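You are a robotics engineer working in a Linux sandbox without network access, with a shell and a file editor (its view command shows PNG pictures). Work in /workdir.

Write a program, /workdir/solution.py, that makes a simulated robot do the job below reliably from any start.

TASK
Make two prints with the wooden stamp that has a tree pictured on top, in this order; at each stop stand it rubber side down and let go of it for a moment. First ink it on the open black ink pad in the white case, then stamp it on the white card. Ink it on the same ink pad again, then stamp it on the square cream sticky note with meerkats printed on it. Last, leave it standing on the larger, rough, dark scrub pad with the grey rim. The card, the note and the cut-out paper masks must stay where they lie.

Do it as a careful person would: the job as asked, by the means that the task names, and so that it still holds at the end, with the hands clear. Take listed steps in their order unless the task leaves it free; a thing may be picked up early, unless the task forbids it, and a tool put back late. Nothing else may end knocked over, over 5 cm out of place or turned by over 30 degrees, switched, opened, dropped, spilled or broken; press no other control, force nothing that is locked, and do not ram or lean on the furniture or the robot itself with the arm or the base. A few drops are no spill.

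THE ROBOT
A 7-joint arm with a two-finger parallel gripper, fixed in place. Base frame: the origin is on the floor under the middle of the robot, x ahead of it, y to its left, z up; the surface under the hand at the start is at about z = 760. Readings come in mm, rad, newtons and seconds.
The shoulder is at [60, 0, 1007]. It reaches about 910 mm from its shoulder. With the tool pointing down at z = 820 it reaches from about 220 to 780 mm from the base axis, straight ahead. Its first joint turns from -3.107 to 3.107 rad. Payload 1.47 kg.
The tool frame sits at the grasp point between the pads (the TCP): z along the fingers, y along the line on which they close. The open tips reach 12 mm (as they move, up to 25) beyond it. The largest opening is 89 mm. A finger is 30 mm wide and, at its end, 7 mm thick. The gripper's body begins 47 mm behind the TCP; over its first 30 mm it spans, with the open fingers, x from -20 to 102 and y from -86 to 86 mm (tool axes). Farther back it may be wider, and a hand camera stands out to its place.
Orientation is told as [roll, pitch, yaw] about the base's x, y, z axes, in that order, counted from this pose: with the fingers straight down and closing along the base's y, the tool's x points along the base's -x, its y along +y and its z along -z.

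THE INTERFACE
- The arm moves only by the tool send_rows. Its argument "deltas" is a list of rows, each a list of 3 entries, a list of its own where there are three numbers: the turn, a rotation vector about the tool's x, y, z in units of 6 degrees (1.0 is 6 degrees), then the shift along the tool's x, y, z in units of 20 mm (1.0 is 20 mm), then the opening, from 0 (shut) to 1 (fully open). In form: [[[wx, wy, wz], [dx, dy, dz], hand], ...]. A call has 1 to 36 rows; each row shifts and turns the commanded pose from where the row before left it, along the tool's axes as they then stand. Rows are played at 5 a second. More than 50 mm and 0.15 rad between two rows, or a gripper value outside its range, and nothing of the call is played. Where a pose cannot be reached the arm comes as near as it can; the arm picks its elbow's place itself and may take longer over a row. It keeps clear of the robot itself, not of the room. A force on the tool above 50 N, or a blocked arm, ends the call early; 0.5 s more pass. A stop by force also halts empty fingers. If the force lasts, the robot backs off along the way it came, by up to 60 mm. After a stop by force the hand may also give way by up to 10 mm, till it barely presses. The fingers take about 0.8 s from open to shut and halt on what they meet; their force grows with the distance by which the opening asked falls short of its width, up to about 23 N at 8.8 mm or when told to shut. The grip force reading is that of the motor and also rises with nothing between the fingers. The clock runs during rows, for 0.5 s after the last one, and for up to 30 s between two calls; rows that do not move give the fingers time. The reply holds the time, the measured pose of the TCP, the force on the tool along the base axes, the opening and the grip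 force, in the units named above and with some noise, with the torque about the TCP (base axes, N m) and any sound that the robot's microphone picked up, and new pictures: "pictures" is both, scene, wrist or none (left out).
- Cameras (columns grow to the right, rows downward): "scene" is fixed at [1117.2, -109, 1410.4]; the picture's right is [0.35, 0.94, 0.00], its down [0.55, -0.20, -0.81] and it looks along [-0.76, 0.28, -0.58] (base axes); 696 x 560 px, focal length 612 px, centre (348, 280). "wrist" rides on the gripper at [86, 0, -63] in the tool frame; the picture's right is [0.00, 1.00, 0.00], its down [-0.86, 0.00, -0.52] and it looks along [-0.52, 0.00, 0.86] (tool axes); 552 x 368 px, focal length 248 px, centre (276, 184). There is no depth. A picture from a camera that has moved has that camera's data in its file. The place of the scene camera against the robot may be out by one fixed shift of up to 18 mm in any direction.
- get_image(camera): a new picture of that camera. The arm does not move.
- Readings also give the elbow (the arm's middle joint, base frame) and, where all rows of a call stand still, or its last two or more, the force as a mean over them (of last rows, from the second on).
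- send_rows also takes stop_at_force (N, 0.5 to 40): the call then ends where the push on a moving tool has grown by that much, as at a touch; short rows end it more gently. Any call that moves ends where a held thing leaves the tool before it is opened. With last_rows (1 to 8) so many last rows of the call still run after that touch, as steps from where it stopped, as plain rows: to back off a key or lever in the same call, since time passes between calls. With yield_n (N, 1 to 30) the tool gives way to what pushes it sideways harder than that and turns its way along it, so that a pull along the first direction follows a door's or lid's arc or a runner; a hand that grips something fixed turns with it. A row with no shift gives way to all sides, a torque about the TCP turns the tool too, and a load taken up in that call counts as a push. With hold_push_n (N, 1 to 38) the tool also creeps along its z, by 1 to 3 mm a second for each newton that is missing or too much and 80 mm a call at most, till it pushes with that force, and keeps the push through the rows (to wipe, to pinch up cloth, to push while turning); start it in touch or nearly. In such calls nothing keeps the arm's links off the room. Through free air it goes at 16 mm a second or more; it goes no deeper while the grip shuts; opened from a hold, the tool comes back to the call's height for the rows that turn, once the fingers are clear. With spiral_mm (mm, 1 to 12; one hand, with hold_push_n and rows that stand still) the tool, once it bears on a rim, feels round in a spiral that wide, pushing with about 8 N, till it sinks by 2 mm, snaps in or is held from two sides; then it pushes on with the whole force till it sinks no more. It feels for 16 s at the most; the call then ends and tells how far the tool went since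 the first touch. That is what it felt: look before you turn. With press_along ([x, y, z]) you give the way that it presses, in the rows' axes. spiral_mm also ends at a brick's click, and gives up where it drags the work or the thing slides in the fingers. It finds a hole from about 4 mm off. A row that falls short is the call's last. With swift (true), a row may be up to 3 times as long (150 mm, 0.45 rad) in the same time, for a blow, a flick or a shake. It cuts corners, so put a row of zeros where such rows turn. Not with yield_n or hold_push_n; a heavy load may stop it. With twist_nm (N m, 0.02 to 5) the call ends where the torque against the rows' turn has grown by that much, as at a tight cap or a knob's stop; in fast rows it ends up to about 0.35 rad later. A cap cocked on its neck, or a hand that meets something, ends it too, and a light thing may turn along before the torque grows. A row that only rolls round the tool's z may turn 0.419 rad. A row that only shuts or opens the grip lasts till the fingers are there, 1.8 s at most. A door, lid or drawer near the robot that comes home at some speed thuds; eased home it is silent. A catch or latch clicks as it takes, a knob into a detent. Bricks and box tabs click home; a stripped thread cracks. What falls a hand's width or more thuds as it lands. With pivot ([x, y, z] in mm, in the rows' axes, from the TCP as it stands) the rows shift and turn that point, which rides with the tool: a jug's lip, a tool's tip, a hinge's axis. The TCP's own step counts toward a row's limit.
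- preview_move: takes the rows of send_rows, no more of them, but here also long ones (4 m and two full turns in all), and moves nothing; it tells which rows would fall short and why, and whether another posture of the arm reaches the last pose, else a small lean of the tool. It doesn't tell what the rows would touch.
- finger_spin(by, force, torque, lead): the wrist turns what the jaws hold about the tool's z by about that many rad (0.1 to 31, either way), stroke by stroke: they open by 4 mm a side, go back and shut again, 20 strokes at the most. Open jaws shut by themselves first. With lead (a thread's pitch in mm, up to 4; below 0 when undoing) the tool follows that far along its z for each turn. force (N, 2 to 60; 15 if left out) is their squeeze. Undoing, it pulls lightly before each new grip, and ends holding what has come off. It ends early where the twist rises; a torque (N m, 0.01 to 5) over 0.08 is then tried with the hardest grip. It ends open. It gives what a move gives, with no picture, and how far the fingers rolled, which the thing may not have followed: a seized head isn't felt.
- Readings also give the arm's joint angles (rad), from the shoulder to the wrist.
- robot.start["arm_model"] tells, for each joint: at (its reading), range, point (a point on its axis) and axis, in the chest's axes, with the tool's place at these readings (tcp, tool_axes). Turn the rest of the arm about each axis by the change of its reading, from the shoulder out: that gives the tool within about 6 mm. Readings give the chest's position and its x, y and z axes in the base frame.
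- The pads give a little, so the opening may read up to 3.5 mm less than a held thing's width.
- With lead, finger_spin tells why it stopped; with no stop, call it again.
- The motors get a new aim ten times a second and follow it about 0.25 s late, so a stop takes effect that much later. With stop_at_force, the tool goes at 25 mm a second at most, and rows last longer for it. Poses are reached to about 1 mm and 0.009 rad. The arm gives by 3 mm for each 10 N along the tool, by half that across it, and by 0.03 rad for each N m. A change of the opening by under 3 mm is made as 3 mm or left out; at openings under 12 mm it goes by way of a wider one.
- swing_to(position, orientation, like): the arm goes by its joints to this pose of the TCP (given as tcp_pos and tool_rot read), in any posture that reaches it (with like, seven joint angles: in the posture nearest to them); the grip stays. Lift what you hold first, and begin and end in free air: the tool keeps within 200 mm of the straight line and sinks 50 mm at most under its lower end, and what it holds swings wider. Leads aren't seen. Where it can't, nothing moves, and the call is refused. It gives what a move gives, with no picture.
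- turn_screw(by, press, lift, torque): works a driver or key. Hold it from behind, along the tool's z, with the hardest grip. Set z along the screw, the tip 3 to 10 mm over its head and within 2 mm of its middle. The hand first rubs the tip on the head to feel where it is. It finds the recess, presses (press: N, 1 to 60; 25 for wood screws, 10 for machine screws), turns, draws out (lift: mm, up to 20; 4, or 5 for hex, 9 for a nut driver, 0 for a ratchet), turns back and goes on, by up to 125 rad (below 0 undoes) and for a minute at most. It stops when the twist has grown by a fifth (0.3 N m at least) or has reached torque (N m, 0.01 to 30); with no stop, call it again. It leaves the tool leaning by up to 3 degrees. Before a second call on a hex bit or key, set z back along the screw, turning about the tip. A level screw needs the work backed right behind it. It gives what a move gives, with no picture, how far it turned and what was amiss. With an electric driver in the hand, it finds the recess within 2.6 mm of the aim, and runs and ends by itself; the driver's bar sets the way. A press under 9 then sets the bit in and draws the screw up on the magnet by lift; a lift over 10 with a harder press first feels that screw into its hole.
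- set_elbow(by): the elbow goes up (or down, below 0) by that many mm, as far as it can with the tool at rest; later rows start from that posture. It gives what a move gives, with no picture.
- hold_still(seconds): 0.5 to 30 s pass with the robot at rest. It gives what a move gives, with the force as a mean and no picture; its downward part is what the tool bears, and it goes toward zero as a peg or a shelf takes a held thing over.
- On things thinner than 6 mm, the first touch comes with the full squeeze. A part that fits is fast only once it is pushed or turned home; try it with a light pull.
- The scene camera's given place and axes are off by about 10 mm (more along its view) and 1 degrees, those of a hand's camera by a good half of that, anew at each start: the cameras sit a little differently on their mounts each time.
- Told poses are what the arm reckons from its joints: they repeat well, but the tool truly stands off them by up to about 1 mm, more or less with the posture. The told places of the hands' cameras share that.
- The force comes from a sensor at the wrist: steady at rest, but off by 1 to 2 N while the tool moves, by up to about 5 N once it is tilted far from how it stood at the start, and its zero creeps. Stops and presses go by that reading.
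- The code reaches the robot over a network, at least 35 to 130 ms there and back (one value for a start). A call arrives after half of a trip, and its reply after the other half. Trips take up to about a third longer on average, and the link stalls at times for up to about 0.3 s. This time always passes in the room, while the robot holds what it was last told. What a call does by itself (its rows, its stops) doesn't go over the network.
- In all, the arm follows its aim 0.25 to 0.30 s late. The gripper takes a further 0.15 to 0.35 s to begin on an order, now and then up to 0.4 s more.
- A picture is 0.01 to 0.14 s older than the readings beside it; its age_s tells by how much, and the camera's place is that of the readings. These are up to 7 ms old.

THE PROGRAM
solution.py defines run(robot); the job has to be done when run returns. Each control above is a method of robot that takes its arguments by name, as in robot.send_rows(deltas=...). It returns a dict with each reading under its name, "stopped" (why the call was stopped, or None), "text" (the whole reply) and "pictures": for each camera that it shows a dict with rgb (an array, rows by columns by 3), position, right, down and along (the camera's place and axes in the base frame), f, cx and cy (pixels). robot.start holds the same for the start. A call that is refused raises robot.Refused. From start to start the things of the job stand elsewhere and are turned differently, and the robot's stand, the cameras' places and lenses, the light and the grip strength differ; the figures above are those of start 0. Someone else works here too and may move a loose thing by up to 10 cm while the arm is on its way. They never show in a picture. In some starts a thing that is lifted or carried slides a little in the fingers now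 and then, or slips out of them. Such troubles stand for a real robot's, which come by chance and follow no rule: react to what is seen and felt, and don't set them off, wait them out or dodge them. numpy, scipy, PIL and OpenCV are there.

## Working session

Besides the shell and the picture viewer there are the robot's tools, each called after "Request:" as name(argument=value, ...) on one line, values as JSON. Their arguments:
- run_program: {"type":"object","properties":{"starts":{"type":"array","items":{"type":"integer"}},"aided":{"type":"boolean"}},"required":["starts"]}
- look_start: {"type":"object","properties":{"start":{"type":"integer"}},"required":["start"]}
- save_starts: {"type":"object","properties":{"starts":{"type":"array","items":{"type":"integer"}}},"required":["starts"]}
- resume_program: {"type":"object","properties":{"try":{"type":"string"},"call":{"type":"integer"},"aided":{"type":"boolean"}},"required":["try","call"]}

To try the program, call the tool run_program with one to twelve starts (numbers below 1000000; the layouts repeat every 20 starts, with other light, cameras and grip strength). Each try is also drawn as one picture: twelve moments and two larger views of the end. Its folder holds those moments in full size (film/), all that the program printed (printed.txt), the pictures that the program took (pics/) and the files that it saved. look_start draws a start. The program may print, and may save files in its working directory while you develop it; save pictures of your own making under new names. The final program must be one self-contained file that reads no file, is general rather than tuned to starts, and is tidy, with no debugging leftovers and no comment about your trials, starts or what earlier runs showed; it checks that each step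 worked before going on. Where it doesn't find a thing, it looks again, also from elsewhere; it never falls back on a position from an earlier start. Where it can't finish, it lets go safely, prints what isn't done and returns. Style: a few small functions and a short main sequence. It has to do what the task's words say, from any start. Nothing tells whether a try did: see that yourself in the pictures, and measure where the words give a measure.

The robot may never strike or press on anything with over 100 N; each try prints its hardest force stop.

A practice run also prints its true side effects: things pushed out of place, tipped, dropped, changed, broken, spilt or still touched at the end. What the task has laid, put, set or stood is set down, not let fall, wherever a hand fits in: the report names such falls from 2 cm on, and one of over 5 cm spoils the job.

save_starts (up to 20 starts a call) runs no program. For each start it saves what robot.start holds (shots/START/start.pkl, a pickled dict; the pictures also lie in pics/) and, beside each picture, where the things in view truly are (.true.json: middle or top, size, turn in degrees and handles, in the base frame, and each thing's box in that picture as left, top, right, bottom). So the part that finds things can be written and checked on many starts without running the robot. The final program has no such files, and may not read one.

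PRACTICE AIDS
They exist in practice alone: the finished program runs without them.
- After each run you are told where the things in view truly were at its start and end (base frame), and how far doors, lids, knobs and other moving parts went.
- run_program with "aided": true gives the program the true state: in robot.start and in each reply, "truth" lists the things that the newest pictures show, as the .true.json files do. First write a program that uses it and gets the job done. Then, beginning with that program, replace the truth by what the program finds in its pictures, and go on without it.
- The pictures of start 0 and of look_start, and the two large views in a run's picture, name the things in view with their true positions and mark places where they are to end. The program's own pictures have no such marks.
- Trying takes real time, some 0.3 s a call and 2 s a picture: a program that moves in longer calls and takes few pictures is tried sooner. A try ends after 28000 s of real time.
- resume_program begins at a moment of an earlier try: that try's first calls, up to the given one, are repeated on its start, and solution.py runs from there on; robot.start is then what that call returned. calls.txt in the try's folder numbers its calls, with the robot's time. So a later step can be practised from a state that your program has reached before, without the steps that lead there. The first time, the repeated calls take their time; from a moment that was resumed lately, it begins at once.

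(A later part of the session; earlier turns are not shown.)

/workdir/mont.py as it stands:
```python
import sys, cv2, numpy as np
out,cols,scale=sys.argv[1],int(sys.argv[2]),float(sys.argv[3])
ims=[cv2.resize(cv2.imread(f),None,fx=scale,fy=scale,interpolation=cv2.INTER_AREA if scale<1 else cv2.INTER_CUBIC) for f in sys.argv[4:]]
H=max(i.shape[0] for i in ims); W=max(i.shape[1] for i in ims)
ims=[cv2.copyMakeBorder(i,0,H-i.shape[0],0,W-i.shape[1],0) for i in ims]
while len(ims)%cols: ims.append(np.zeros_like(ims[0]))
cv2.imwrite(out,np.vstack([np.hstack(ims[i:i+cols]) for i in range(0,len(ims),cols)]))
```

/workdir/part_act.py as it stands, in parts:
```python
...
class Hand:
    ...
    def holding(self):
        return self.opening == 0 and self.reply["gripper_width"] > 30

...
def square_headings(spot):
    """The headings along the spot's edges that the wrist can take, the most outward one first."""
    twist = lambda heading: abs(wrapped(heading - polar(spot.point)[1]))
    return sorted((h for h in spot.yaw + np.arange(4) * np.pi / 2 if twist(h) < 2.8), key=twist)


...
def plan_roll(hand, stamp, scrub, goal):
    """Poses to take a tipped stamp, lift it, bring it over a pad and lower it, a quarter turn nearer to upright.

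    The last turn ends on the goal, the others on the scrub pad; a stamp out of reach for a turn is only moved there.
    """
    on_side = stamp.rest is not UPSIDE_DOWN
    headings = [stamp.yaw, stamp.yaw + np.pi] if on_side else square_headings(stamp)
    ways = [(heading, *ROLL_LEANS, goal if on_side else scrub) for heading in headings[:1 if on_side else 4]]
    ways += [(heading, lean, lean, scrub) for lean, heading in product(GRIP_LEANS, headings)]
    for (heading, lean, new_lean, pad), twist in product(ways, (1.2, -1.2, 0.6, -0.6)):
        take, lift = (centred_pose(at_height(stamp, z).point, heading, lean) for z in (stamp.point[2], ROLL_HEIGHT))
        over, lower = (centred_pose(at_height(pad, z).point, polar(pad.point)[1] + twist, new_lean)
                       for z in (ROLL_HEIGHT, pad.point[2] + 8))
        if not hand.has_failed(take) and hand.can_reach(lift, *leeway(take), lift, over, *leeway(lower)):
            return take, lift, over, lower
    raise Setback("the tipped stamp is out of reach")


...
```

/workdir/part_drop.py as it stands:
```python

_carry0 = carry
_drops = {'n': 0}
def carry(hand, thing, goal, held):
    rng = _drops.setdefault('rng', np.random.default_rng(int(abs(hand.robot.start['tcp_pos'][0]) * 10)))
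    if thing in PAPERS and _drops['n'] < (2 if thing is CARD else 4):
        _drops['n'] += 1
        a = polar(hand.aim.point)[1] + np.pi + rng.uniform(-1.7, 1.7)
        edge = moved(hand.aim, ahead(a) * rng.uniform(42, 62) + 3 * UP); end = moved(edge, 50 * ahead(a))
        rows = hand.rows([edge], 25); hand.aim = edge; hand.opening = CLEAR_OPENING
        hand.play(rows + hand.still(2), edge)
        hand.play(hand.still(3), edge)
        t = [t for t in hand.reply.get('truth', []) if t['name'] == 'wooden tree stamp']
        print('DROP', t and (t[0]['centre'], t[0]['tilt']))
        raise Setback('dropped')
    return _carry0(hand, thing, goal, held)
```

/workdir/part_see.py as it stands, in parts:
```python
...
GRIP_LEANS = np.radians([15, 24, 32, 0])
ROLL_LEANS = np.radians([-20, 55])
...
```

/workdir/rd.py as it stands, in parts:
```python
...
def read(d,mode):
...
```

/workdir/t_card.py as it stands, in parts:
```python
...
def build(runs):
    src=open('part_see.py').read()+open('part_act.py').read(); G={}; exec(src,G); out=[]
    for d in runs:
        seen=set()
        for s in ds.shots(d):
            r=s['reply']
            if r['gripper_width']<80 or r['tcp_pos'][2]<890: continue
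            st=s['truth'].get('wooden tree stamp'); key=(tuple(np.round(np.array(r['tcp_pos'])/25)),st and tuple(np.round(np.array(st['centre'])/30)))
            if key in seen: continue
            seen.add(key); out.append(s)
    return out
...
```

```bash
cd /workdir && cat runs/020_start22/printed.txt; python rd.py cfp runs/020_start22 | cut -c1-220 | sed -n 1,140p
```

```text
DROP ([705.0, 306.0, 783.0], 90)
On the way to the white card: dropped.
On the way to the ink pad: the fingers missed the tipped stamp.
On the way to the ink pad: the tipped stamp is out of reach.
On the way to the ink pad: the tipped stamp is out of reach.
On the way to the ink pad: the tipped stamp is out of reach.
On the way to the ink pad: the tipped stamp is out of reach.
On the way to the ink pad: the tipped stamp is out of reach.
On the way to the ink pad: the tipped stamp is out of reach.
On the way to the ink pad: the tipped stamp is out of reach.
On the way to the ink pad: the tipped stamp is out of reach.
On the way to the ink pad: the tipped stamp is out of reach.
Stopped: the stamp could not be stood on the ink pad. Not done: the print on the card, the print on the note, the stamp's place on the scrub pad.
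== runs/020_start22
  0 detect ink pad 0.98 at [760. 263. 786.] err [16.7 25.   0. ] 3.0 0
  0 detect white card 0.49 at [-192. -296.  763.] err [-800.6 -751.2    0. ] 0.0 
  0 detect sticky note 0.80 at [595. 326. 764.] err [ 6.6 18.8  1. ] 0.0 
  0 detect scrub pad 0.92 at [426. 498. 774.] err [-2.3 15.2  0. ] 2.0 0
1 swing 0 t 7.2 [545.8 317.2 960.3] F [ 0.1  0.  -0.1] w 88.8  
   camera_shift (array([6.5, 4.8, 3.8]), np.float32(0.4428491))
3 send_ 11 t 10.3 [349.4 149.  934.7] F [ 0.   0.  -0.3] w 88.8  
  4 fit_stamp tree stamp 0.95 at [360. 147. 783.] err [-0.5 -1.1 -1.6] 1.4 0
5 send_ 15 t 14.2 [731.6 252.4 935.3] F [ 0.  -0.2 -0.4] w 88.8  
  6 detect ink pad 0.98 at [747. 239. 786.] err [3.8 0.8 0. ] 1.0 0
   stands_on np.False_
7 preview every row is in reach
8 preview every row is in reach
  grip [356.6 145.9 793.1] [374.4  15. ]
9 send_ 3 t 16.4 [731.5 252.5 935.3] F [-0.2 -0.1 -0.2] w 58.0  
10 send_ 13 t 19.5 [356.2 145.  830.2] F [ 0.1  0.  -0.4] w 58.0  
  11 fit_stamp tree stamp 0.97 at [361. 148. 784.] err [-0.4 -0.3 -1.1] 1.2 0
12 send_ 2 t 20.8 [356.6 146.4 818.5] F [ 0.1  0.1 -0.4] w 58.0  
13 send_ 4 t 22.4 [356.2 147.5 792.2] F [-0.2 -0.1 -0.5] w 58.0  
14 send_ 3 t 24.2 [356.1 147.2 792.4] F [-0.1  0.1 -0.3] w 40.5  
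15 send_ 4 t 25.6 [355.7 146.4 834.4] F [ 0.   0.1 -0.6] w 40.5  
16 preview every row is in reach
17 send_ 15 t 29.2 [687.  231.8 834.5] F [-0.2 -0.1 -0.5] w 40.5  
  18 fit_stamp tree stamp 0.97 at [692. 232. 827.] err [-0.1  0.4 -0.4] 1.1 0
  18 detect ink pad 0.98 at [750. 241. 786.] err [7.5 3.2 0. ] 1.0 0
19 send_ 4 t 30.8 [742.4 237.7 834. ] F [-0.2  0.  -0.8] w 40.5  
  20 fit_stamp tree stamp 0.96 at [747. 239. 826.] err [ 0.2  0.5 -0.8] 1.0 0
21 send_ 2 t 32.1 [742.3 238.9 831.1] F [-0.1  0.  -0.7] w 40.5  
  22 fit_stamp tree stamp 0.96 at [747. 240. 823.] err [-0.2  0.8 -0.8] 1.0 0
23 send_ 24 t 37.4 [741.9 238.9 820. ] F [-0.2  0.  -0.7] w 40.5  
24 send_ 3 t 39.0 [741.9 238.9 820.1] F [-0.1  0.2 -0.5] w 58.5  
25 send_ 4 t 40.4 [741.7 238.8 853.9] F [-0.2 -0.1 -0.5] w 58.5  
26 send_ 3 t 42.1 [741.7 238.8 853.8] F [-0.2 -0.1 -0.5] w 88.8  
27 send_ 3 t 43.3 [741.9 238.7 870.8] F [ 0.  -0.1 -0.4] w 88.8  
28 send_ 6 t 45.1 [713.9 228.5 935.3] F [ 0.   0.  -0.5] w 88.8  
  29 fit_stamp tree stamp 0.95 at [746. 239. 810.] err [-0.7 -0.8 -1.4] 0.9 0
30 send_ 4 t 46.8 [717.8 228.5 936.1] F [ 0.   0.  -0.4] w 88.8  
  31 detect ink pad 0.98 at [746. 239. 786.] err [2.8 0.6 0. ] 1.0 0
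   stands_on np.True_
32 send_ 3 t 48.7 [718.2 228.6 936.3] F [ 0.   0.  -0.4] w 58.0  
33 send_ 4 t 50.2 [742.5 237.5 856.2] F [-0.1  0.1 -0.5] w 58.0  
  34 fit_stamp tree stamp 0.97 at [746. 239. 810.] err [-0.6 -0.5 -1.2] 0.8 0
35 send_ 3 t 52.2 [742.3 237.3 855.9] F [ 0.   0.1 -0.3] w 0.0  
36 send_ 2 t 53.2 [753.6 241.4 846.3] F [ 0.2 -0.1 -0.3] w 0.0  
37 send_ 4 t 54.6 [753.9 241.4 846.1] F [ 0.2 -0.1 -0.5] w 0.0  
38 send_ 9 t 56.6 [754.5 241.8 837.9] F [-0.2 -0.2  0.2] w 0.0 stopped in row 7: the force on the tool changed by as much as was asked; the commanded pos 
39 send_ 4 t 58.0 [753.5 241.6 837.6] F [0.2 0.3 1.9] w 0.0  
40 send_ 4 t 59.4 [753.8 241.7 837.6] F [0.2 0.3 3.3] w 0.0  
41 send_ 4 t 60.8 [754.2 242.  837.7] F [0.5 0.2 4.8] w 0.0  
42 send_ 4 t 62.1 [754.3 242.1 837.7] F [-0.3 -0.1  6.3] w 0.0  
43 send_ 3 t 63.3 [753.3 241.3 857.8] F [-0.1 -0.1 -0.3] w 0.0  
44 send_ 3 t 65.5 [753.5 241.8 857.9] F [ 0.  -0.1 -0.5] w 88.8  
45 send_ 2 t 66.5 [753.9 241.7 869.6] F [ 0.1  0.1 -0.5] w 88.8  
46 send_ 6 t 68.3 [717.3 229.4 959.2] F [-0.1  0.  -0.5] w 88.8  
  47 fit_stamp tree stamp 0.96 at [746. 239. 809.] err [-0.7 -1.1 -1.8] 1.0 0
  48 detect white card 0.76 at [608. 477. 763.] err [-1. 22.  0.] 0.0 
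49 send_ 11 t 72.2 [584.8 457.7 913.4] F [ 0.3  0.1 -0.1] w 88.8  
  50 detect white card 0.78 at [608. 456. 763.] err [-1.  1.  0.] 0.0 
   stands_on np.False_
51 preview every row is in reach
52 preview every row is in reach
  grip [742.3 238.3 817.3] [368.  15.]
53 send_ 3 t 74.2 [584.8 457.7 913.4] F [ 0.1  0.1 -0.3] w 58.0  
54 send_ 10 t 76.8 [741.3 237.5 855.6] F [-0.1 -0.2 -0.5] w 58.0  
  55 fit_stamp tree stamp 0.97 at [746. 240. 809.] err [-0.8 -0.2 -1.6] 0.7 0
56 send_ 2 t 78.0 [740.8 239.1 843.4] F [-0.1  0.1 -0.5] w 58.0  
57 send_ 4 t 79.6 [741.1 239.1 817.3] F [-0.2 -0.1 -0.3] w 58.0  
58 send_ 3 t 81.2 [741.1 239.  817.5] F [-0.2 -0.1 -0.3] w 40.5  
59 send_ 3 t 82.4 [740.8 238.9 835.6] F [ 0.1 -0.1 -0.7] w 40.5  
60 send_ 5 t 84.4 [700.  269.9 838.7] F [ 0.  -0.2 -0.4] w 58.5  
61 send_ 3 t 85.5 [700.  270.  838.7] F [-0.1 -0.1 -0.3] w 58.5  
62 send_ 3 t 86.7 [699.2 269.2 869.7] F [-0.2 -0.2 -0.4] w 58.5  
63 send_ 3 t 88.5 [699.3 269.2 869.9] F [ 0.  -0.1 -0.7] w 88.8  
64 send_ 6 t 90.3 [672.3 258.3 934.9] F [ 0.  -0.1 -0.4] w 88.8  
  65 detect tree stamp 0.78 at [706. 305. 785.] err [  0.7  -1.3 -18. ] 14.0 90
  65 fit_stamp tree stamp 0.69 at [710. 301. 832.] err [ 4.6 -4.7 28.5] 15.6 90
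  65 detect tree stamp 0.78 at [706. 305. 785.] err [  0.7  -1.3 -18. ] 14.0 90
  65 fit_stamp tree stamp 0.69 at [710. 301. 832.] err [ 4.6 -4.7 28.5] 15.6 90
  65 fit_stamp tree stamp 0.68 at [710. 301. 831.] err [ 4.6 -4.7 28.3] 15.6 90
  65 detect tree stamp 0.80 at [708. 303. 811.] err [ 2.6 -3.2  8. ] 12.0 90
  65 fit_stamp tree stamp 0.68 at [710. 301. 831.] err [ 4.6 -4.7 28.2] 15.6 90
   see_tipped (array([704. , 308.2, 781. ]), np.float64(1.9198621771937625), 0.9040550589561462, array([[-0., -0.,  1.],
       [ 0., -1.,  0.],
       [ 1.,  0.,  0.]]))
66 send_ 9 t 94.9 [584.6 436.8 914.1] F [ 0.2  0.  -0.3] w 88.8  
  67 detect white card 0.80 at [609. 456. 763.] err [-0.   0.9  0. ] 0.0 
   stands_on False
68 send_ 8 t 97.2 [676.5 295.5 930.7] F [ 0.  -0.2 -0.5] w 88.8  
  69 fit_stamp tree stamp 0.59 at [705. 303. 782.] err [ -0.3  -2.6 -20.6] 15.1 90
  69 fit_stamp tree stamp 0.59 at [705. 303. 782.] err [ -0.3  -2.6 -20.6] 15.1 90
  69 fit_stamp tree stamp 0.59 at [705. 303. 783.] err [ -0.2  -2.6 -20.3] 15.2 90
  69 detect tree stamp 0.80 at [708. 306. 811.] err [ 3.4 -0.2  8. ] 15.0 90
  69 fit_stamp tree stamp 0.58 at [705. 303. 784.] err [ -0.1  -2.5 -19.2] 15.3 90
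   see_tipped (array([704.5, 307. , 781. ]), np.float64(1.9198621771937625), 0.8865433931350708, array([[-0., -0.,  1.],
       [ 0., -1.,  0.],
       [ 1.,  0.,  0.]]))
70 send_ 6 t 101.0 [716.6 228.5 935.8] F [-0.1  0.  -0.5] w 88.8  
  71 detect ink pad 0.97 at [746. 239. 786.] err [2.8 0.6 0. ] 1.0 0
   stands_on False
72 send_ 16 t 104.9 [407.9 474.6 924. ] F [ 0.2 -0.1 -0.4] w 88.8  
  73 detect scrub pad 0.97 at [430. 484. 774.] err [1.6 0.7 0. ] 1.0 0
74 preview would fall short: row 2, 4, 5 (row 2: the arm is stretched; short by 23.0 mm and 0.07 rad; another posture of the arm reaches the last pose)
75 preview would fall short: row 2, 4, 5, 6, 7 (row 2: the arm is stretched; short by 23.0 mm and 0.07 rad; another posture of the arm reaches the last pose)
76 preview would fall short: row 2, 4, 5, 6 (row 2: the arm is stretched; short by 23.0 mm and 0.07 rad; another posture of the arm reaches the last pose)
77 preview would fall short: row 2, 4, 5, 6 (row 2: the arm is stretched; short by 23.0 mm and 0.07 rad; another posture of the arm reaches the last pose)
78 preview every row is in reach
   plan_roll (Pose(point=array([706.33080036, 301.90264498, 801.28444235]), heading=np.float64(1.9198621771937625), lean=np.float64(0.2617993877991494)), Pose(point=array([706.33080036, 301.90264498, 848.28444235]), head
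79 send_ 3 t 106.8 [407.8 474.7 924.1] F [-0.1 -0.1 -0.4] w 64.0  
80 send_ 13 t 110.0 [706.  302.5 841.1] F [0.2 0.1 0. ] w 64.0  
81 send_ 9 t 112.4 [706.2 301.9 800.6] F [ 0.3 -0.1  0.4] w 64.0  
82 send_ 3 t 114.5 [706.3 301.9 801. ] F [0.1 0.  0.3] w 0.0  
83 send_ 3 t 116.5 [706.3 301.9 801. ] F [0.2 0.1 0.3] w 58.0  
84 send_ 5 t 118.1 [706.3 301.9 869.6] F [-0.1  0.  -0.1] w 58.0  
85 send_ 3 t 119.9 [706.3 302.  869.7] F [0.1 0.2 0.1] w 88.8  
86 send_ 16 t 123.7 [677.6 293.8 930.8] F [-0.3 -0.2 -0.5] w 88.8  
  87 fit_stamp tree stamp 0.62 at [763. 351. 779.] err [  2.8   1.2 -23.6] 17.4 90
  87 fit_stamp tree stamp 0.62 at [763. 351. 779.] err [  2.8   1.2 -23.6] 17.4 90
  87 detect tree stamp 0.79 at [759. 348. 798.] err [-1.3 -2.4 -5. ] 16.0 90
  87 fit_stamp tree stamp 0.62 at [758. 348. 800.] err [-1.9 -2.5 -3.1] 17.7 90
  87 detect tree stamp 0.75 at [758. 346. 811.] err [-1.8 -3.7  8. ] 18.0 90
  87 fit_stamp tree stamp 0.63 at [757. 346. 811.] err [-3.  -3.6  8. ] 18.4 90
   see_tipped (array([759.9, 351.7, 781. ]), np.float64(2.007128639793479), 0.9001602530479431, array([[-0., -0.,  1.],
       [ 0., -1.,  0.],
       [ 1.,  0.,  0.]]))
88 send_ 5 t 127.4 [716.8 330.1 930.7] F [-0.3 -0.3 -0.3] w 88.8  
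  89 fit_stamp tree stamp 0.59 at [760. 348. 782.] err [  0.3  -2.3 -20.7] 16.3 90
  89 fit_stamp tree stamp 0.59 at [760. 348. 783.] err [  0.3  -2.4 -20.4] 16.3 90
  89 fit_stamp tree stamp 0.58 at [760. 348. 783.] err [  0.3  -2.4 -20.3] 16.3 90
  89 detect tree stamp 0.74 at [763. 350. 811.] err [ 3.  -0.2  8. ] 18.0 90
  89 fit_stamp tree stamp 0.58 at [760. 348. 783.] err [  0.3  -2.3 -20.3] 16.3 90
   see_tipped (array([759.6, 350.7, 781. ]), np.float64(1.9198621771937625), 0.8962869644165039, array([[ 0.,  0.,  1.],
       [ 0.,  1.,  0.],
       [-1.,  0.,  0.]]))
90 send_ 6 t 131.2 [716.9 228.6 935.9] F [-0.5  0.  -0.5] w 88.8  
  91 detect ink pad 0.97 at [747. 239. 786.] err [3.8 0.8 0. ] 1.0 0
   stands_on False
92 send_ 16 t 135.1 [411.5 460.1 924.2] F [-0.2 -0.1 -0.4] w 88.8  
  93 detect scrub pad 0.97 at [431. 481. 774.] err [ 2.5 -2.2  0. ] 1.0 0
94 preview would fall short: row 2, 3, 4, 5, 6, 7, 8 (row 2: the arm is stretched; short by 29.0 mm and 0.087 rad; another posture of the arm reaches the last po
```

```bash
cd /workdir && ls runs/020_start22 runs/020_start22/film runs/020_start22/pics | head -80; sed -n 60,90p runs/020_start22/calls.txt | cut -c1-200; python rd.py p runs/020_start21 | cut -c1-190 | sed -n 1,40p
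```

```text
runs/020_start22:
calls.txt
film
film.png
log.pkl
pics
printed.txt
solution.py

runs/020_start22/film:
00_0s.png
01_20s.png
02_37s.png
03_55s.png
04_69s.png
05_86s.png
06_101s.png
07_124s.png
08_149s.png
09_177s.png
10_216s.png
11_254s.png

runs/020_start22/pics:
000_scene.json
000_scene.png
000_wrist.json
000_wrist.png
003_wrist.json
003_wrist.png
005_wrist.json
005_wrist.png
008_wrist.json
008_wrist.png
014_wrist.json
014_wrist.png
022_wrist.json
022_wrist.png
025_wrist.json
025_wrist.png
027_wrist.json
027_wrist.png
036_wrist.json
036_wrist.png
038_wrist.json
038_wrist.png
042_wrist.json
042_wrist.png
058_wrist.json
058_wrist.png
059_scene.json
059_scene.png
061_wrist.json
061_wrist.png
067_wrist.json
067_wrist.png
079_wrist.json
079_wrist.png
082_wrist.json
082_wrist.png
084_wrist.json
084_wrist.png
087_wrist.json
087_wrist.png
089_wrist.json
089_wrist.png
106_wrist.json
106_wrist.png
108_wrist.json
108_wrist.png
111_wrist.json
111_wrist.png
113_wrist.json
113_wrist.png
153_wrist.json
153_wrist.png
155_wrist.json
155_wrist.png
158_wrist.json
158_wrist.png
60 84.4 s send_rows
61 85.5 s send_rows
62 86.7 s send_rows
63 88.5 s send_rows
64 90.3 s send_rows
65 90.3 s get_image
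66 94.9 s send_rows
67 95.0 s get_image
68 97.2 s send_rows
69 97.3 s get_image
70 101.0 s send_rows
71 101.0 s get_image
72 104.9 s send_rows
73 104.9 s get_image
74 105.1 s preview_move
75 105.1 s preview_move
76 105.2 s preview_move
77 105.2 s preview_move
78 105.2 s preview_move
79 106.8 s send_rows
80 110.0 s send_rows
81 112.4 s send_rows
82 114.5 s send_rows
83 116.5 s send_rows
84 118.1 s send_rows
85 119.9 s send_rows
86 123.7 s send_rows
87 123.7 s get_image
88 127.4 s send_rows
89 127.4 s get_image
90 131.2 s send_rows
== runs/020_start21
7 preview every row is in reach
8 preview every row is in reach
16 preview every row is in reach
52 preview every row is in reach
53 preview every row is in reach
75 preview would fall short: row 3, 4, 5, 6, 7, 8 (row 3: the arm is stretched; short by 96.0 mm and 0.244 rad; another posture of the arm reaches the last pose)
76 preview would fall short: row 3, 4, 5, 6, 7, 8 (row 3: the arm is stretched; short by 96.0 mm and 0.244 rad; another posture of the arm reaches the last pose)
77 preview would fall short: row 3, 4, 5, 6, 7 (row 3: the arm is stretched; short by 96.0 mm and 0.244 rad; another posture of the arm reaches the last pose)
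78 preview would fall short: row 3, 4, 5, 6, 7, 8 (row 3: the arm is stretched; short by 96.0 mm and 0.244 rad; another posture of the arm reaches the last pose)
79 preview would fall short: row 3, 5, 6 (row 3: the arm is stretched; short by 17.0 mm and 0.035 rad; another posture of the arm reaches the last pose)
80 preview would fall short: row 3, 5, 6 (row 3: the arm is stretched; short by 17.0 mm and 0.035 rad; another posture of the arm reaches the last pose)
81 preview would fall short: row 3, 5, 6 (row 3: the arm is stretched; short by 17.0 mm and 0.035 rad; another posture of the arm reaches the last pose)
82 preview would fall short: row 3, 5, 6 (row 3: the arm is stretched; short by 17.0 mm and 0.035 rad; another posture of the arm reaches the last pose)
83 preview would fall short: row 4, 5, 6, 7, 8 (row 4: the arm is stretched; short by 44.0 mm and 0.227 rad; another posture of the arm reaches the last pose)
84 preview would fall short: row 4, 5, 6, 7, 8 (row 4: the arm is stretched; short by 44.0 mm and 0.227 rad; another posture of the arm reaches the last pose)
85 preview would fall short: row 4, 5, 6, 7, 8 (row 4: the arm is stretched; short by 44.0 mm and 0.227 rad; another posture of the arm reaches the last pose)
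86 preview would fall short: row 4, 5, 6, 7, 8 (row 4: the arm is stretched; short by 44.0 mm and 0.227 rad; another posture of the arm reaches the last pose)
87 preview would fall short: row 3, 5, 6 (row 3: the arm is stretched; short by 12.0 mm and 0.017 rad; another posture of the arm reaches the last pose)
88 preview would fall short: row 3, 5, 6 (row 3: the arm is stretched; short by 12.0 mm and 0.017 rad; another posture of the arm reaches the last pose)
89 preview would fall short: row 3, 5, 6 (row 3: the arm is stretched; short by 12.0 mm and 0.017 rad; another posture of the arm reaches the last pose)
90 preview would fall short: row 3, 5, 6 (row 3: the arm is stretched; short by 12.0 mm and 0.017 rad; another posture of the arm reaches the last pose)
91 preview would fall short: row 4, 5, 6, 7, 8 (row 4: the arm is stretched; short by 48.0 mm and 0.244 rad; another posture of the arm reaches the last pose)
92 preview would fall short: row 4, 5, 6, 7, 8 (row 4: the arm is stretched; short by 48.0 mm and 0.244 rad; another posture of the arm reaches the last pose)
93 preview would fall short: row 4, 5, 6, 7, 8 (row 4: the arm is stretched; short by 48.0 mm and 0.244 rad; another posture of the arm reaches the last pose)
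94 preview would fall short: row 4, 5, 6, 7, 8 (row 4: the arm is stretched; short by 48.0 mm and 0.244 rad; another posture of the arm reaches the last pose)
95 preview would fall short: row 3, 5, 6 (row 3: the arm is stretched; short by 10.0 mm and 0.017 rad; another posture of the arm reaches the last pose)
96 preview would fall short: row 3, 5, 6 (row 3: the arm is stretched; short by 10.0 mm and 0.017 rad; another posture of the arm reaches the last pose)
97 preview would fall short: row 3, 5, 6 (row 3: the arm is stretched; short by 10.0 mm and 0.017 rad; another posture of the arm reaches the last pose)
98 preview would fall short: row 3, 5, 6 (row 3: the arm is stretched; short by 10.0 mm and 0.017 rad; another posture of the arm reaches the last pose)
99 preview would fall short: row 4, 5, 6, 7, 8 (row 4: the arm is stretched; short by 51.0 mm and 0.262 rad; another posture of the arm reaches the last pose)
100 preview would fall short: row 4, 5, 6, 7, 8 (row 4: the arm is stretched; short by 51.0 mm and 0.262 rad; another posture of the arm reaches the last pose)
101 preview would fall short: row 4, 5, 6, 7, 8 (row 4: the arm is stretched; short by 51.0 mm and 0.262 rad; another posture of the arm reaches the last pose)
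102 preview would fall short: row 4, 5, 6, 7, 8 (row 4: the arm is stretched; short by 51.0 mm and 0.262 rad; another posture of the arm reaches the last pose)
103 preview would fall short: row 3, 4, 5, 6 (row 3: the arm is stretched; short by 35.0 mm and 0.07 rad; another posture of the arm reaches the last pose)
104 preview would fall short: row 3, 4, 5, 6, 7 (row 3: the arm is stretched; short by 35.0 mm and 0.07 rad; another posture of the arm reaches the last pose)
105 preview would fall short: row 3, 4, 5, 6 (row 3: the arm is stretched; short by 35.0 mm and 0.07 rad; another posture of the arm reaches the last pose)
106 preview would fall short: row 3, 4, 5, 6, 7 (row 3: the arm is stretched; short by 35.0 mm and 0.07 rad; another posture of the arm reaches the last pose)
107 preview would fall short: row 4, 5, 6, 7, 8 (row 4: the arm is stretched; short by 38.0 mm and 0.192 rad; another posture of the arm reaches the last pose)
108 preview would fall short: row 4, 5, 6, 7 (row 4: the arm is stretched; short by 38.0 mm and 0.192 rad; another posture of the arm reaches the last pose)
```

```bash
cd /workdir && python mont.py v/m.png 2 1 runs/020_start22/pics/067_wrist.png runs/020_start22/pics/079_wrist.png runs/020_start22/pics/106_wrist.png runs/020_start22/pics/108_wrist.png; python rd.py f runs/020_start21 | cut -c1-200 | grep -v fit_stamp | sed -n 14,40p
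```

```text
  49 detect white card 0.71 at [610. 508. 763.] err [0.7 2.8 0. ] 0.0 
  51 detect white card 0.77 at [609. 508. 763.] err [-0.3  2.8  0. ] 0.0 
   stands_on np.False_
  grip [749.8 290.5 814.3] [366.2  15. ]
  66 detect tree stamp 0.76 at [713. 348. 785.] err [  2.2  -0.6 -18. ] 14.0 90
  66 detect tree stamp 0.76 at [713. 348. 785.] err [  2.2  -0.6 -18. ] 14.0 90
  66 detect tree stamp 0.79 at [714. 348. 798.] err [ 3.5 -1.2 -5. ] 14.0 90
  66 detect tree stamp 0.75 at [716. 347. 811.] err [ 4.9 -1.6  8. ] 13.0 90
   see_tipped (array([712.4, 351.1, 781. ]), np.float64(1.9198621771937625), 0.8806209564208984, array([[-0., -0.,  1.],
       [ 0., -1.,  0.],
       [ 1.,  0.,  0.]]))
  68 detect white card 0.76 at [610. 508. 763.] err [0.7 2.8 0. ] 0.0 
   stands_on False
  70 detect tree stamp 0.78 at [713. 347. 781.] err [  2.2  -2.4 -22. ] 12.0 90
  70 detect tree stamp 0.79 at [713. 346. 785.] err [  2.5  -2.9 -18. ] 14.0 90
  70 detect tree stamp 0.77 at [716. 350. 811.] err [5.4 0.7 8. ] 15.0 90
   see_tipped (array([711.8, 350.9, 781. ]), np.float64(1.9198621771937625), 0.8812593221664429, array([[ 0.,  0.,  1.],
       [ 0.,  1.,  0.],
       [-1.,  0.,  0.]]))
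  72 detect ink pad 0.98 at [749. 290. 786.] err [5.3 1.2 0. ] 0.0 0
   stands_on False
  74 detect scrub pad 0.97 at [370. 500. 774.] err [3.4 0.9 0. ] 0.0 0
  113 detect tree stamp 0.78 at [714. 347. 781.] err [  2.7  -2.5 -22. ] 12.0 90
  113 detect tree stamp 0.80 at [714. 347. 785.] err [  2.7  -2.5 -18. ] 12.0 90
  113 detect tree stamp 0.77 at [717. 349. 811.] err [ 6.1 -0.1  8. ] 14.0 90
   see_tipped (array([712.3, 350.7, 781. ]), np.float64(1.9198621771937625), 0.8767805099487305, array([[ 0.,  0.,  1.],
       [ 0.,  1.,  0.],
```

View /workdir/v/m.png

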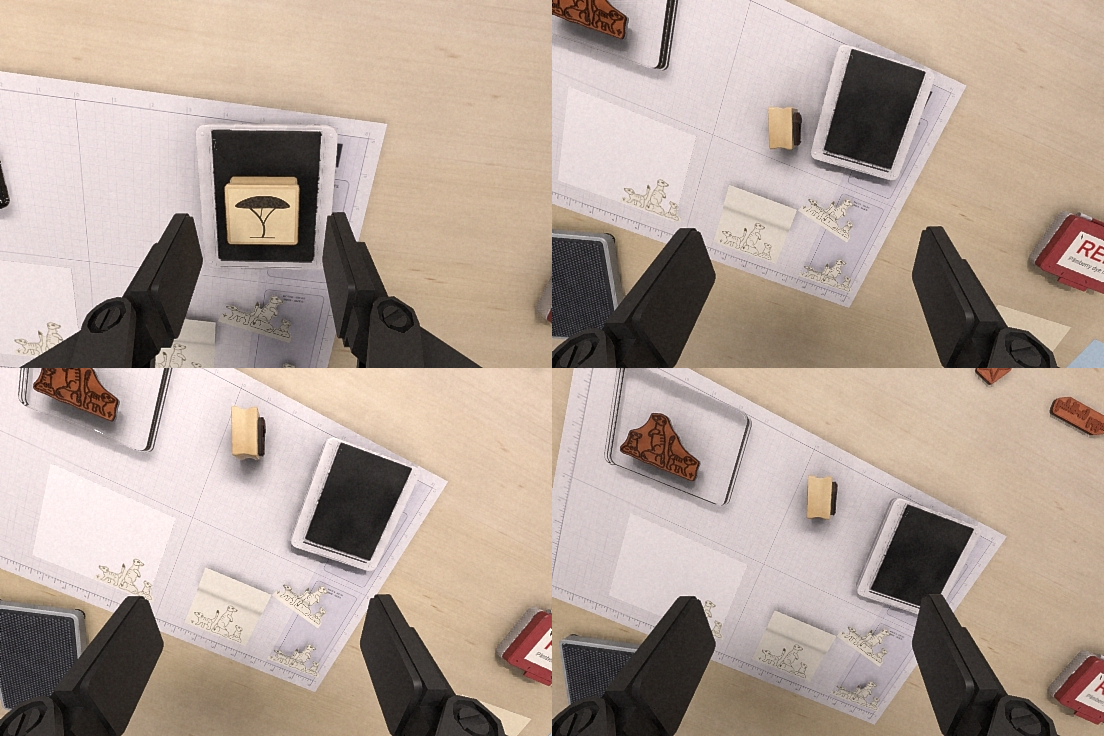

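```bash
cd /workdir && python - <<'E'
s=open('part_act.py').read()
s=s.replace('''return self.opening == 0 and self.reply["gripper_width"] > 30''','''return self.opening == 0 and self.reply["gripper_width"] > 18''')
s=s.replace('''    on_side = stamp.rest is not UPSIDE_DOWN
    headings = [stamp.yaw, stamp.yaw + np.pi] if on_side else square_headings(stamp)
    ways = [(heading, *ROLL_LEANS, goal if on_side else scrub) for heading in headings[:1 if on_side else 4]]
    ways += [(heading, lean, lean, scrub) for lean, heading in product(GRIP_LEANS, headings)]
''','''    if stamp.rest is UPSIDE_DOWN:
        ways = [(heading, *ROLL_LEANS, scrub) for heading in square_headings(stamp)]
    else:
        ways = [(stamp.yaw, *ROLL_LEANS, goal)]
    ways += [(heading, lean, lean, scrub) for lean, heading in product(GRIP_LEANS, square_headings(stamp))]
''')
open('part_act.py','w').write(s)
E
cat part_see.py part_act.py part_drop.py part_dev.py > solution.py; python -c "import solution"
```

```text
(no output)
```

Request:
run_program(starts=[21,22,27,33], aided=true)

```text
start 21: the program ran to its end; ended at 1260 s after 1028 calls; force stops 0; side effects: tree stamp tipped; picture: runs/021_start21/film.png
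truly, at the start (base frame, mm): wooden tree stamp middle [671.0, 148.0, 772.0], turned 118.0 degrees; black ink pad middle [743.0, 288.0, 777.0], turned -84.0 degrees; white stamped card middle [609.0, 505.0, 763.0], its own corners [[558.0, 569.0, 763.0], [558.0, 442.0, 763.0], [660.0, 442.0, 763.0], [660.0, 569.0, 763.0]], 100% lying open; stamped sticky note middle [588.0, 357.0, 765.0], its own corners [[550.0, 395.0, 763.0], [551.0, 319.0, 763.0], [626.0, 319.0, 768.0], [625.0, 395.0, 768.0]], 100% lying open; stamp scrub pad middle [367.0, 499.0, 767.0], turned -136.0 degrees; cream card middle [565.0, -10.0, 760.0], its own corners [[525.0, 40.0, 760.0], [531.0, -64.0, 760.0], [605.0, -61.0, 760.0], [599.0, 44.0, 760.0]], 100% lying open; blue card middle [560.0, -150.0, 760.0], its own corners [[527.0, -95.0, 760.0], [519.0, -200.0, 760.0], [593.0, -205.0, 760.0], [601.0, -100.0, 760.0]], 100% lying open; lid of the red ink pad middle [697.0, 0.0, 777.0], turned to -0.0 degrees (shut 0.0, open 170.0); red ink pad middle [700.0, 0.0, 767.0], turned -90.0 degrees; lid of the blue ink pad middle [697.0, -150.0, 777.0], turned to -0.0 degrees (shut 0.0, open 170.0); blue ink pad middle [700.0, -150.0, 767.0], turned -90.0 degrees; pink card middle [565.0, -295.0, 760.0], its own corners [[526.0, -244.0, 760.0], [530.0, -349.0, 760.0], [604.0, -346.0, 760.0], [600.0, -241.0, 760.0]], 100% lying open; curled spare mask middle [560.0, 255.0, 764.0], its own corners [[545.0, 289.0, 763.0], [546.0, 221.0, 763.0], [584.0, 243.0, 767.0], [587.0, 254.0, 767.0]], 100% lying open; lid of the green ink pad middle [697.0, -300.0, 777.0], turned to -0.0 degrees (shut 0.0, open 170.0); green ink pad middle [700.0, -300.0, 767.0], turned -90.0 degrees
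truly, at the end (base frame, mm): wooden tree stamp middle [475.0, 475.0, 778.0], turned 4.0 degrees; black ink pad middle [782.0, 283.0, 777.0], turned -87.0 degrees; white stamped card middle [610.0, 506.0, 763.0], its own corners [[559.0, 570.0, 763.0], [559.0, 443.0, 763.0], [661.0, 443.0, 763.0], [660.0, 570.0, 763.0]], 100% lying open; stamped sticky note middle [588.0, 357.0, 765.0], its own corners [[550.0, 395.0, 763.0], [551.0, 319.0, 763.0], [626.0, 320.0, 768.0], [625.0, 396.0, 768.0]], 100% lying open; stamp scrub pad middle [367.0, 499.0, 767.0], turned -136.0 degrees; ink pad lid middle [781.0, 284.0, 767.0], turned -86.0 degrees; curled spare mask middle [631.0, 281.0, 765.0], its own corners [[625.0, 317.0, 772.0], [614.0, 255.0, 772.0], [653.0, 264.0, 763.0], [658.0, 274.0, 763.0]], 100% lying open; grid paper pad middle [667.0, 429.0, 761.0], turned -90.0 degrees; curled spare mask middle [560.0, 255.0, 764.0], its own corners [[545.0, 289.0, 763.0], [547.0, 221.0, 763.0], [585.0, 243.0, 767.0], [587.0, 254.0, 767.0]], 100% lying open; birthday cling stamp middle [925.0, 220.0, 762.0], turned -88.0 degrees; lid of the red ink pad middle [697.0, -1.0, 777.0], turned to -0.0 degrees (shut 0.0, open 170.0); wooden sun stamp middle [875.0, 30.0, 772.0], turned -86.0 degrees; flat meerkat mask middle [574.0, 470.0, 764.0], its own corners [[560.0, 504.0, 764.0], [560.0, 436.0, 763.0], [599.0, 458.0, 764.0], [602.0, 469.0, 764.0]], 100% lying open; red ink pad middle [700.0, -1.0, 767.0], turned -90.0 degrees; meerkat stamp middle [742.0, 544.0, 783.0], turned -87.0 degrees; large acrylic block middle [749.0, 539.0, 771.0], turned -86.0 degrees
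truly, parts that move: lid of the red ink pad turns from 0 (shut) to 170 (open) degrees: -0 at the start, -0 to -0 on the way, -0 at the end; lid of the blue ink pad turns from 0 (shut) to 170 (open) degrees: -0 at the start, -0 to -0 on the way, -0 at the end; lid of the green ink pad turns from 0 (shut) to 170 (open) degrees: -0 at the start, -0 to -0 on the way, -0 at the end
On the way to the ink pad: the stamp is no longer under the hand.
On the way to the ink pad: the fingers did not get down beside the stamp.
DROP ([704.0, 353.0, 781.0], 90)
On the way to the white card: dropped.
DROP ([711.0, 202.0, 775.0], 175)
On the way to the white card: dropped.
On the way to the ink pad: the arm stopped in row 11: the held thing left the tool; the commanded pose is now the measured one.
DROP ([643.0, 261.0, 776.0], 179)
On the way to the sticky note: dropped.
On the way to the ink pad: the arm stopped in row 1: the held thing left the tool; the commanded pose is now the measured one.
On the way to the ink pad: the stamp slipped out of the fingers.
While pressing: the arm fell short of its aim.
While pressing: the arm fell short of its aim.
DROP ([737.0, 346.0, 783.0], 90)
On the way to the sticky note: dropped.
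On the way to the ink pad: the arm stopped in row 24: the held thing left the tool; the commanded pose is now the measured one.
On the way to the ink pad: the fingers missed the tipped stamp.
On the way to the ink pad: the tipped stamp is out of reach.
On the way to the ink pad: the tipped stamp is out of reach.
On the way to the ink pad: the tipped stamp is out of reach.
On the way to the ink pad: the tipped stamp is out of reach.
On the way to the ink pad: the tipped stamp is out of reach.
On the way to the ink pad: the tipped stamp is out of reach.
On the way to the ink pad: the tipped stamp is out of reach.
On the way to the ink pad: the tipped stamp is out of reach.
Stopped: the stamp could not be stood on the ink pad. Not done: the print on the note, the stamp's place on the scrub pad.

start 22: the program ran to its end; ended at 793 s after 515 calls; force stops 0; side effects: none; picture: runs/021_start22/film.png
truly, at the start (base frame, mm): wooden tree stamp middle [361.0, 148.0, 772.0], turned -77.0 degrees; black ink pad middle [743.0, 238.0, 777.0], turned -84.0 degrees; white stamped card middle [609.0, 455.0, 763.0], its own corners [[558.0, 519.0, 763.0], [558.0, 392.0, 763.0], [660.0, 392.0, 763.0], [660.0, 519.0, 763.0]], 100% lying open; stamped sticky note middle [588.0, 307.0, 765.0], its own corners [[550.0, 345.0, 763.0], [551.0, 269.0, 763.0], [626.0, 269.0, 768.0], [625.0, 345.0, 768.0]], 100% lying open; stamp scrub pad middle [428.0, 483.0, 767.0], turned 17.0 degrees; cream card middle [565.0, -60.0, 760.0], its own corners [[525.0, -10.0, 760.0], [531.0, -114.0, 760.0], [605.0, -111.0, 760.0], [599.0, -6.0, 760.0]], 100% lying open; curled spare mask middle [560.0, 205.0, 764.0], its own corners [[545.0, 239.0, 763.0], [546.0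, 171.0, 763.0], [584.0, 193.0, 767.0], [587.0, 204.0, 767.0]], 100% lying open; curled spare mask middle [631.0, 231.0, 764.0], its own corners [[624.0, 268.0, 764.0], [608.0, 203.0, 764.0], [653.0, 214.0, 766.0], [658.0, 224.0, 766.0]], 100% lying open; lid of the red ink pad middle [697.0, -50.0, 777.0], turned to -0.0 degrees (shut 0.0, open 170.0); red ink pad middle [700.0, -50.0, 767.0], turned -90.0 degrees; blue card middle [560.0, -200.0, 760.0], its own corners [[527.0, -145.0, 760.0], [519.0, -250.0, 760.0], [593.0, -255.0, 760.0], [601.0, -150.0, 760.0]], 100% lying open; ink pad lid middle [743.0, 238.0, 767.0], turned -84.0 degrees; lid of the blue ink pad middle [697.0, -200.0, 777.0], turned to -0.0 degrees (shut 0.0, open 170.0)
truly, at the end (base frame, mm): wooden tree stamp middle [430.0, 482.0, 787.0], turned 17.0 degrees; black ink pad middle [747.0, 240.0, 777.0], turned -84.0 degrees; white stamped card middle [609.0, 456.0, 763.0], its own corners [[558.0, 519.0, 763.0], [559.0, 392.0, 763.0], [661.0, 394.0, 763.0], [659.0, 521.0, 763.0]], 100% lying open; stamped sticky note middle [588.0, 307.0, 763.0], its own corners [[550.0, 345.0, 763.0], [551.0, 269.0, 763.0], [626.0, 270.0, 763.0], [626.0, 346.0, 763.0]], 100% lying open; stamp scrub pad middle [428.0, 483.0, 767.0], turned 17.0 degrees; flat meerkat mask middle [574.0, 419.0, 764.0], its own corners [[560.0, 453.0, 764.0], [560.0, 386.0, 763.0], [599.0, 408.0, 764.0], [602.0, 419.0, 764.0]], 100% lying open; grid paper pad middle [667.0, 379.0, 761.0], turned -90.0 degrees; curled spare mask middle [560.0, 205.0, 764.0], its own corners [[545.0, 239.0, 763.0], [547.0, 171.0, 763.0], [585.0, 193.0, 767.0], [587.0, 204.0, 767.0]], 100% lying open; curled spare mask middle [631.0, 231.0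, 764.0], its own corners [[624.0, 268.0, 764.0], [609.0, 203.0, 764.0], [653.0, 214.0, 766.0], [658.0, 224.0, 766.0]], 100% lying open; meerkat stamp middle [742.0, 495.0, 783.0], turned -87.0 degrees; large acrylic block middle [749.0, 489.0, 771.0], turned -86.0 degrees; ink pad lid middle [746.0, 240.0, 767.0], turned -84.0 degrees
truly, parts that move: lid of the red ink pad turns from 0 (shut) to 170 (open) degrees: -0 at the start, -0 to -0 on the way, -0 at the end; lid of the blue ink pad turns from 0 (shut) to 170 (open) degrees: -0 at the start, -0 to -0 on the way, -0 at the end
DROP ([689.0, 286.0, 798.0], 83)
On the way to the white card: dropped.
DROP ([748.0, 128.0, 772.0], 180)
On the way to the white card: dropped.
DROP ([722.0, 322.0, 781.0], 90)
On the way to the sticky note: dropped.
DROP ([706.0, 161.0, 781.0], 95)
On the way to the sticky note: dropped.
Both prints are made, and the stamp stands on the scrub pad.

start 27: the program ran to its end; ended at 791 s after 502 calls; force stops 0; side effects: none; picture: runs/021_start27/film.png
truly, at the start (base frame, mm): wooden tree stamp middle [408.0, 126.0, 772.0], turned 59.0 degrees; black ink pad middle [693.0, 238.0, 777.0], turned -84.0 degrees; white stamped card middle [559.0, 455.0, 763.0], its own corners [[508.0, 519.0, 763.0], [508.0, 392.0, 763.0], [610.0, 392.0, 763.0], [610.0, 519.0, 763.0]], 100% lying open; stamped sticky note middle [538.0, 307.0, 765.0], its own corners [[500.0, 345.0, 763.0], [501.0, 269.0, 763.0], [576.0, 269.0, 768.0], [575.0, 345.0, 768.0]], 100% lying open; stamp scrub pad middle [321.0, 367.0, 767.0], turned -61.0 degrees
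truly, at the end (base frame, mm): wooden tree stamp middle [323.0, 368.0, 787.0], turned 29.0 degrees; black ink pad middle [695.0, 238.0, 777.0], turned -84.0 degrees; white stamped card middle [559.0, 455.0, 763.0], its own corners [[509.0, 519.0, 763.0], [508.0, 392.0, 763.0], [610.0, 391.0, 763.0], [610.0, 518.0, 763.0]], 100% lying open; stamped sticky note middle [538.0, 307.0, 763.0], its own corners [[500.0, 345.0, 763.0], [501.0, 269.0, 763.0], [576.0, 270.0, 763.0], [576.0, 346.0, 763.0]], 100% lying open; stamp scrub pad middle [321.0, 367.0, 767.0], turned -61.0 degrees; flat meerkat mask middle [524.0, 418.0, 764.0], its own corners [[510.0, 452.0, 764.0], [509.0, 385.0, 763.0], [548.0, 406.0, 764.0], [551.0, 417.0, 764.0]], 100% lying open; curled spare mask middle [510.0, 205.0, 764.0], its own corners [[495.0, 239.0, 763.0], [497.0, 171.0, 763.0], [535.0, 193.0, 767.0], [537.0, 205.0, 767.0]], 100% lying open; curled spare mask middle [581.0, 231.0, 764.0], its own corners [[574.0, 268.0, 764.0], [559.0, 203.0, 764.0], [603.0, 214.0, 763.0], [608.0, 224.0, 763.0]], 100% lying open; grid paper pad middle [617.0, 380.0, 761.0], turned -90.0 degrees; meerkat stamp middle [692.0, 495.0, 783.0], turned -87.0 degrees; ink pad lid middle [694.0, 239.0, 767.0], turned -84.0 degrees; large acrylic block middle [699.0, 489.0, 771.0], turned -86.0 degrees
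truly, parts that move: lid of the red ink pad turns from 0 (shut) to 170 (open) degrees: -0 at the start, -0 to -0 on the way, -0 at the end; lid of the blue ink pad turns from 0 (shut) to 170 (open) degrees: -0 at the start, -0 to -0 on the way, -0 at the end
DROP ([680.0, 328.0, 781.0], 90)
On the way to the white card: dropped.
DROP ([576.0, 229.0, 776.0], 178)
On the way to the white card: dropped.
DROP ([680.0, 311.0, 783.0], 90)
On the way to the sticky note: dropped.
DROP ([612.0, 238.0, 781.0], 90)
On the way to the sticky note: dropped.
On the way to the scrub pad: the arm stopped in row 13: the held thing left the tool; the commanded pose is now the measured one.
Both prints are made, and the stamp stands on the scrub pad.

start 33: the program ran to its end; ended at 1006 s after 686 calls; force stops 0; side effects: none; picture: runs/021_start33/film.png
truly, at the start (base frame, mm): wooden tree stamp middle [352.0, 126.0, 772.0], turned 160.0 degrees; black ink pad middle [743.0, 238.0, 777.0], turned -84.0 degrees; white stamped card middle [609.0, 455.0, 763.0], its own corners [[558.0, 519.0, 763.0], [558.0, 392.0, 763.0], [660.0, 392.0, 763.0], [660.0, 519.0, 763.0]], 100% lying open; stamped sticky note middle [588.0, 307.0, 765.0], its own corners [[550.0, 345.0, 763.0], [551.0, 269.0, 763.0], [626.0, 269.0, 768.0], [625.0, 345.0, 768.0]], 100% lying open; stamp scrub pad middle [321.0, 258.0, 767.0], turned -35.0 degrees; curled spare mask middle [560.0, 205.0, 764.0], its own corners [[545.0, 239.0, 763.0], [546.0, 171.0, 763.0], [584.0, 193.0, 767.0], [587.0, 204.0, 767.0]], 100% lying open; flat meerkat mask middle [574.0, 419.0, 764.0], its own corners [[560.0, 453.0, 764.0], [560.0, 385.0, 763.0], [599.0, 407.0, 764.0], [601.0, 418.0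, 764.0]], 100% lying open; curled spare mask middle [631.0, 231.0, 764.0], its own corners [[624.0, 268.0, 764.0], [608.0, 203.0, 764.0], [653.0, 214.0, 766.0], [658.0, 224.0, 766.0]], 100% lying open; grid paper pad middle [667.0, 379.0, 761.0], turned -90.0 degrees; ink pad lid middle [743.0, 238.0, 767.0], turned -84.0 degrees; meerkat stamp middle [742.0, 494.0, 783.0], turned -87.0 degrees; large acrylic block middle [748.0, 489.0, 771.0], turned -86.0 degrees
truly, at the end (base frame, mm): wooden tree stamp middle [323.0, 260.0, 787.0], turned -125.0 degrees; black ink pad middle [746.0, 241.0, 777.0], turned -84.0 degrees; white stamped card middle [609.0, 457.0, 763.0], its own corners [[555.0, 518.0, 763.0], [561.0, 391.0, 763.0], [663.0, 396.0, 763.0], [657.0, 523.0, 763.0]], 100% lying open; stamped sticky note middle [588.0, 307.0, 763.0], its own corners [[550.0, 345.0, 763.0], [551.0, 269.0, 763.0], [627.0, 270.0, 763.0], [626.0, 346.0, 763.0]], 100% lying open; stamp scrub pad middle [321.0, 258.0, 767.0], turned -35.0 degrees; curled spare mask middle [560.0, 205.0, 764.0], its own corners [[545.0, 239.0, 763.0], [547.0, 171.0, 763.0], [585.0, 193.0, 767.0], [587.0, 204.0, 767.0]], 100% lying open; flat meerkat mask middle [575.0, 419.0, 764.0], its own corners [[559.0, 452.0, 764.0], [562.0, 385.0, 763.0], [600.0, 408.0, 764.0], [602.0, 419.0, 764.0]], 100% lying open; curled spare mask middle [631.0, 231.0, 764.0], its own corners [[624.0, 269.0, 764.0], [609.0, 203.0, 764.0], [653.0, 214.0, 763.0], [658.0, 224.0, 763.0]], 100% lying open; grid paper pad middle [667.0, 380.0, 761.0], turned -90.0 degrees; cream card middle [565.0, -60.0, 760.0], its own corners [[525.0, -10.0, 760.0], [531.0, -114.0, 760.0], [605.0, -111.0, 760.0], [599.0, -6.0, 760.0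]], 100% lying open
truly, parts that move: lid of the red ink pad turns from 0 (shut) to 170 (open) degrees: -0 at the start, -0 to -0 on the way, -0 at the end
DROP ([644.0, 209.0, 776.0], 179)
On the way to the white card: dropped.
DROP ([713.0, 286.0, 796.0], 76)
On the way to the white card: dropped.
On the way to the ink pad: the arm stopped in row 12: the held thing left the tool; the commanded pose is now the measured one.
On the way to the white card: the stamp slipped out of the fingers.
On the way to the ink pad: the arm stopped in row 4: the held thing left the tool; the commanded pose is now the measured one.
On the way to the ink pad: the stamp slipped out of the fingers.
DROP ([636.0, 225.0, 776.0], 178)
On the way to the sticky note: dropped.
DROP ([715.0, 211.0, 798.0], 0)
On the way to the sticky note: dropped.
Both prints are made, and the stamp stands on the scrub pad.
```

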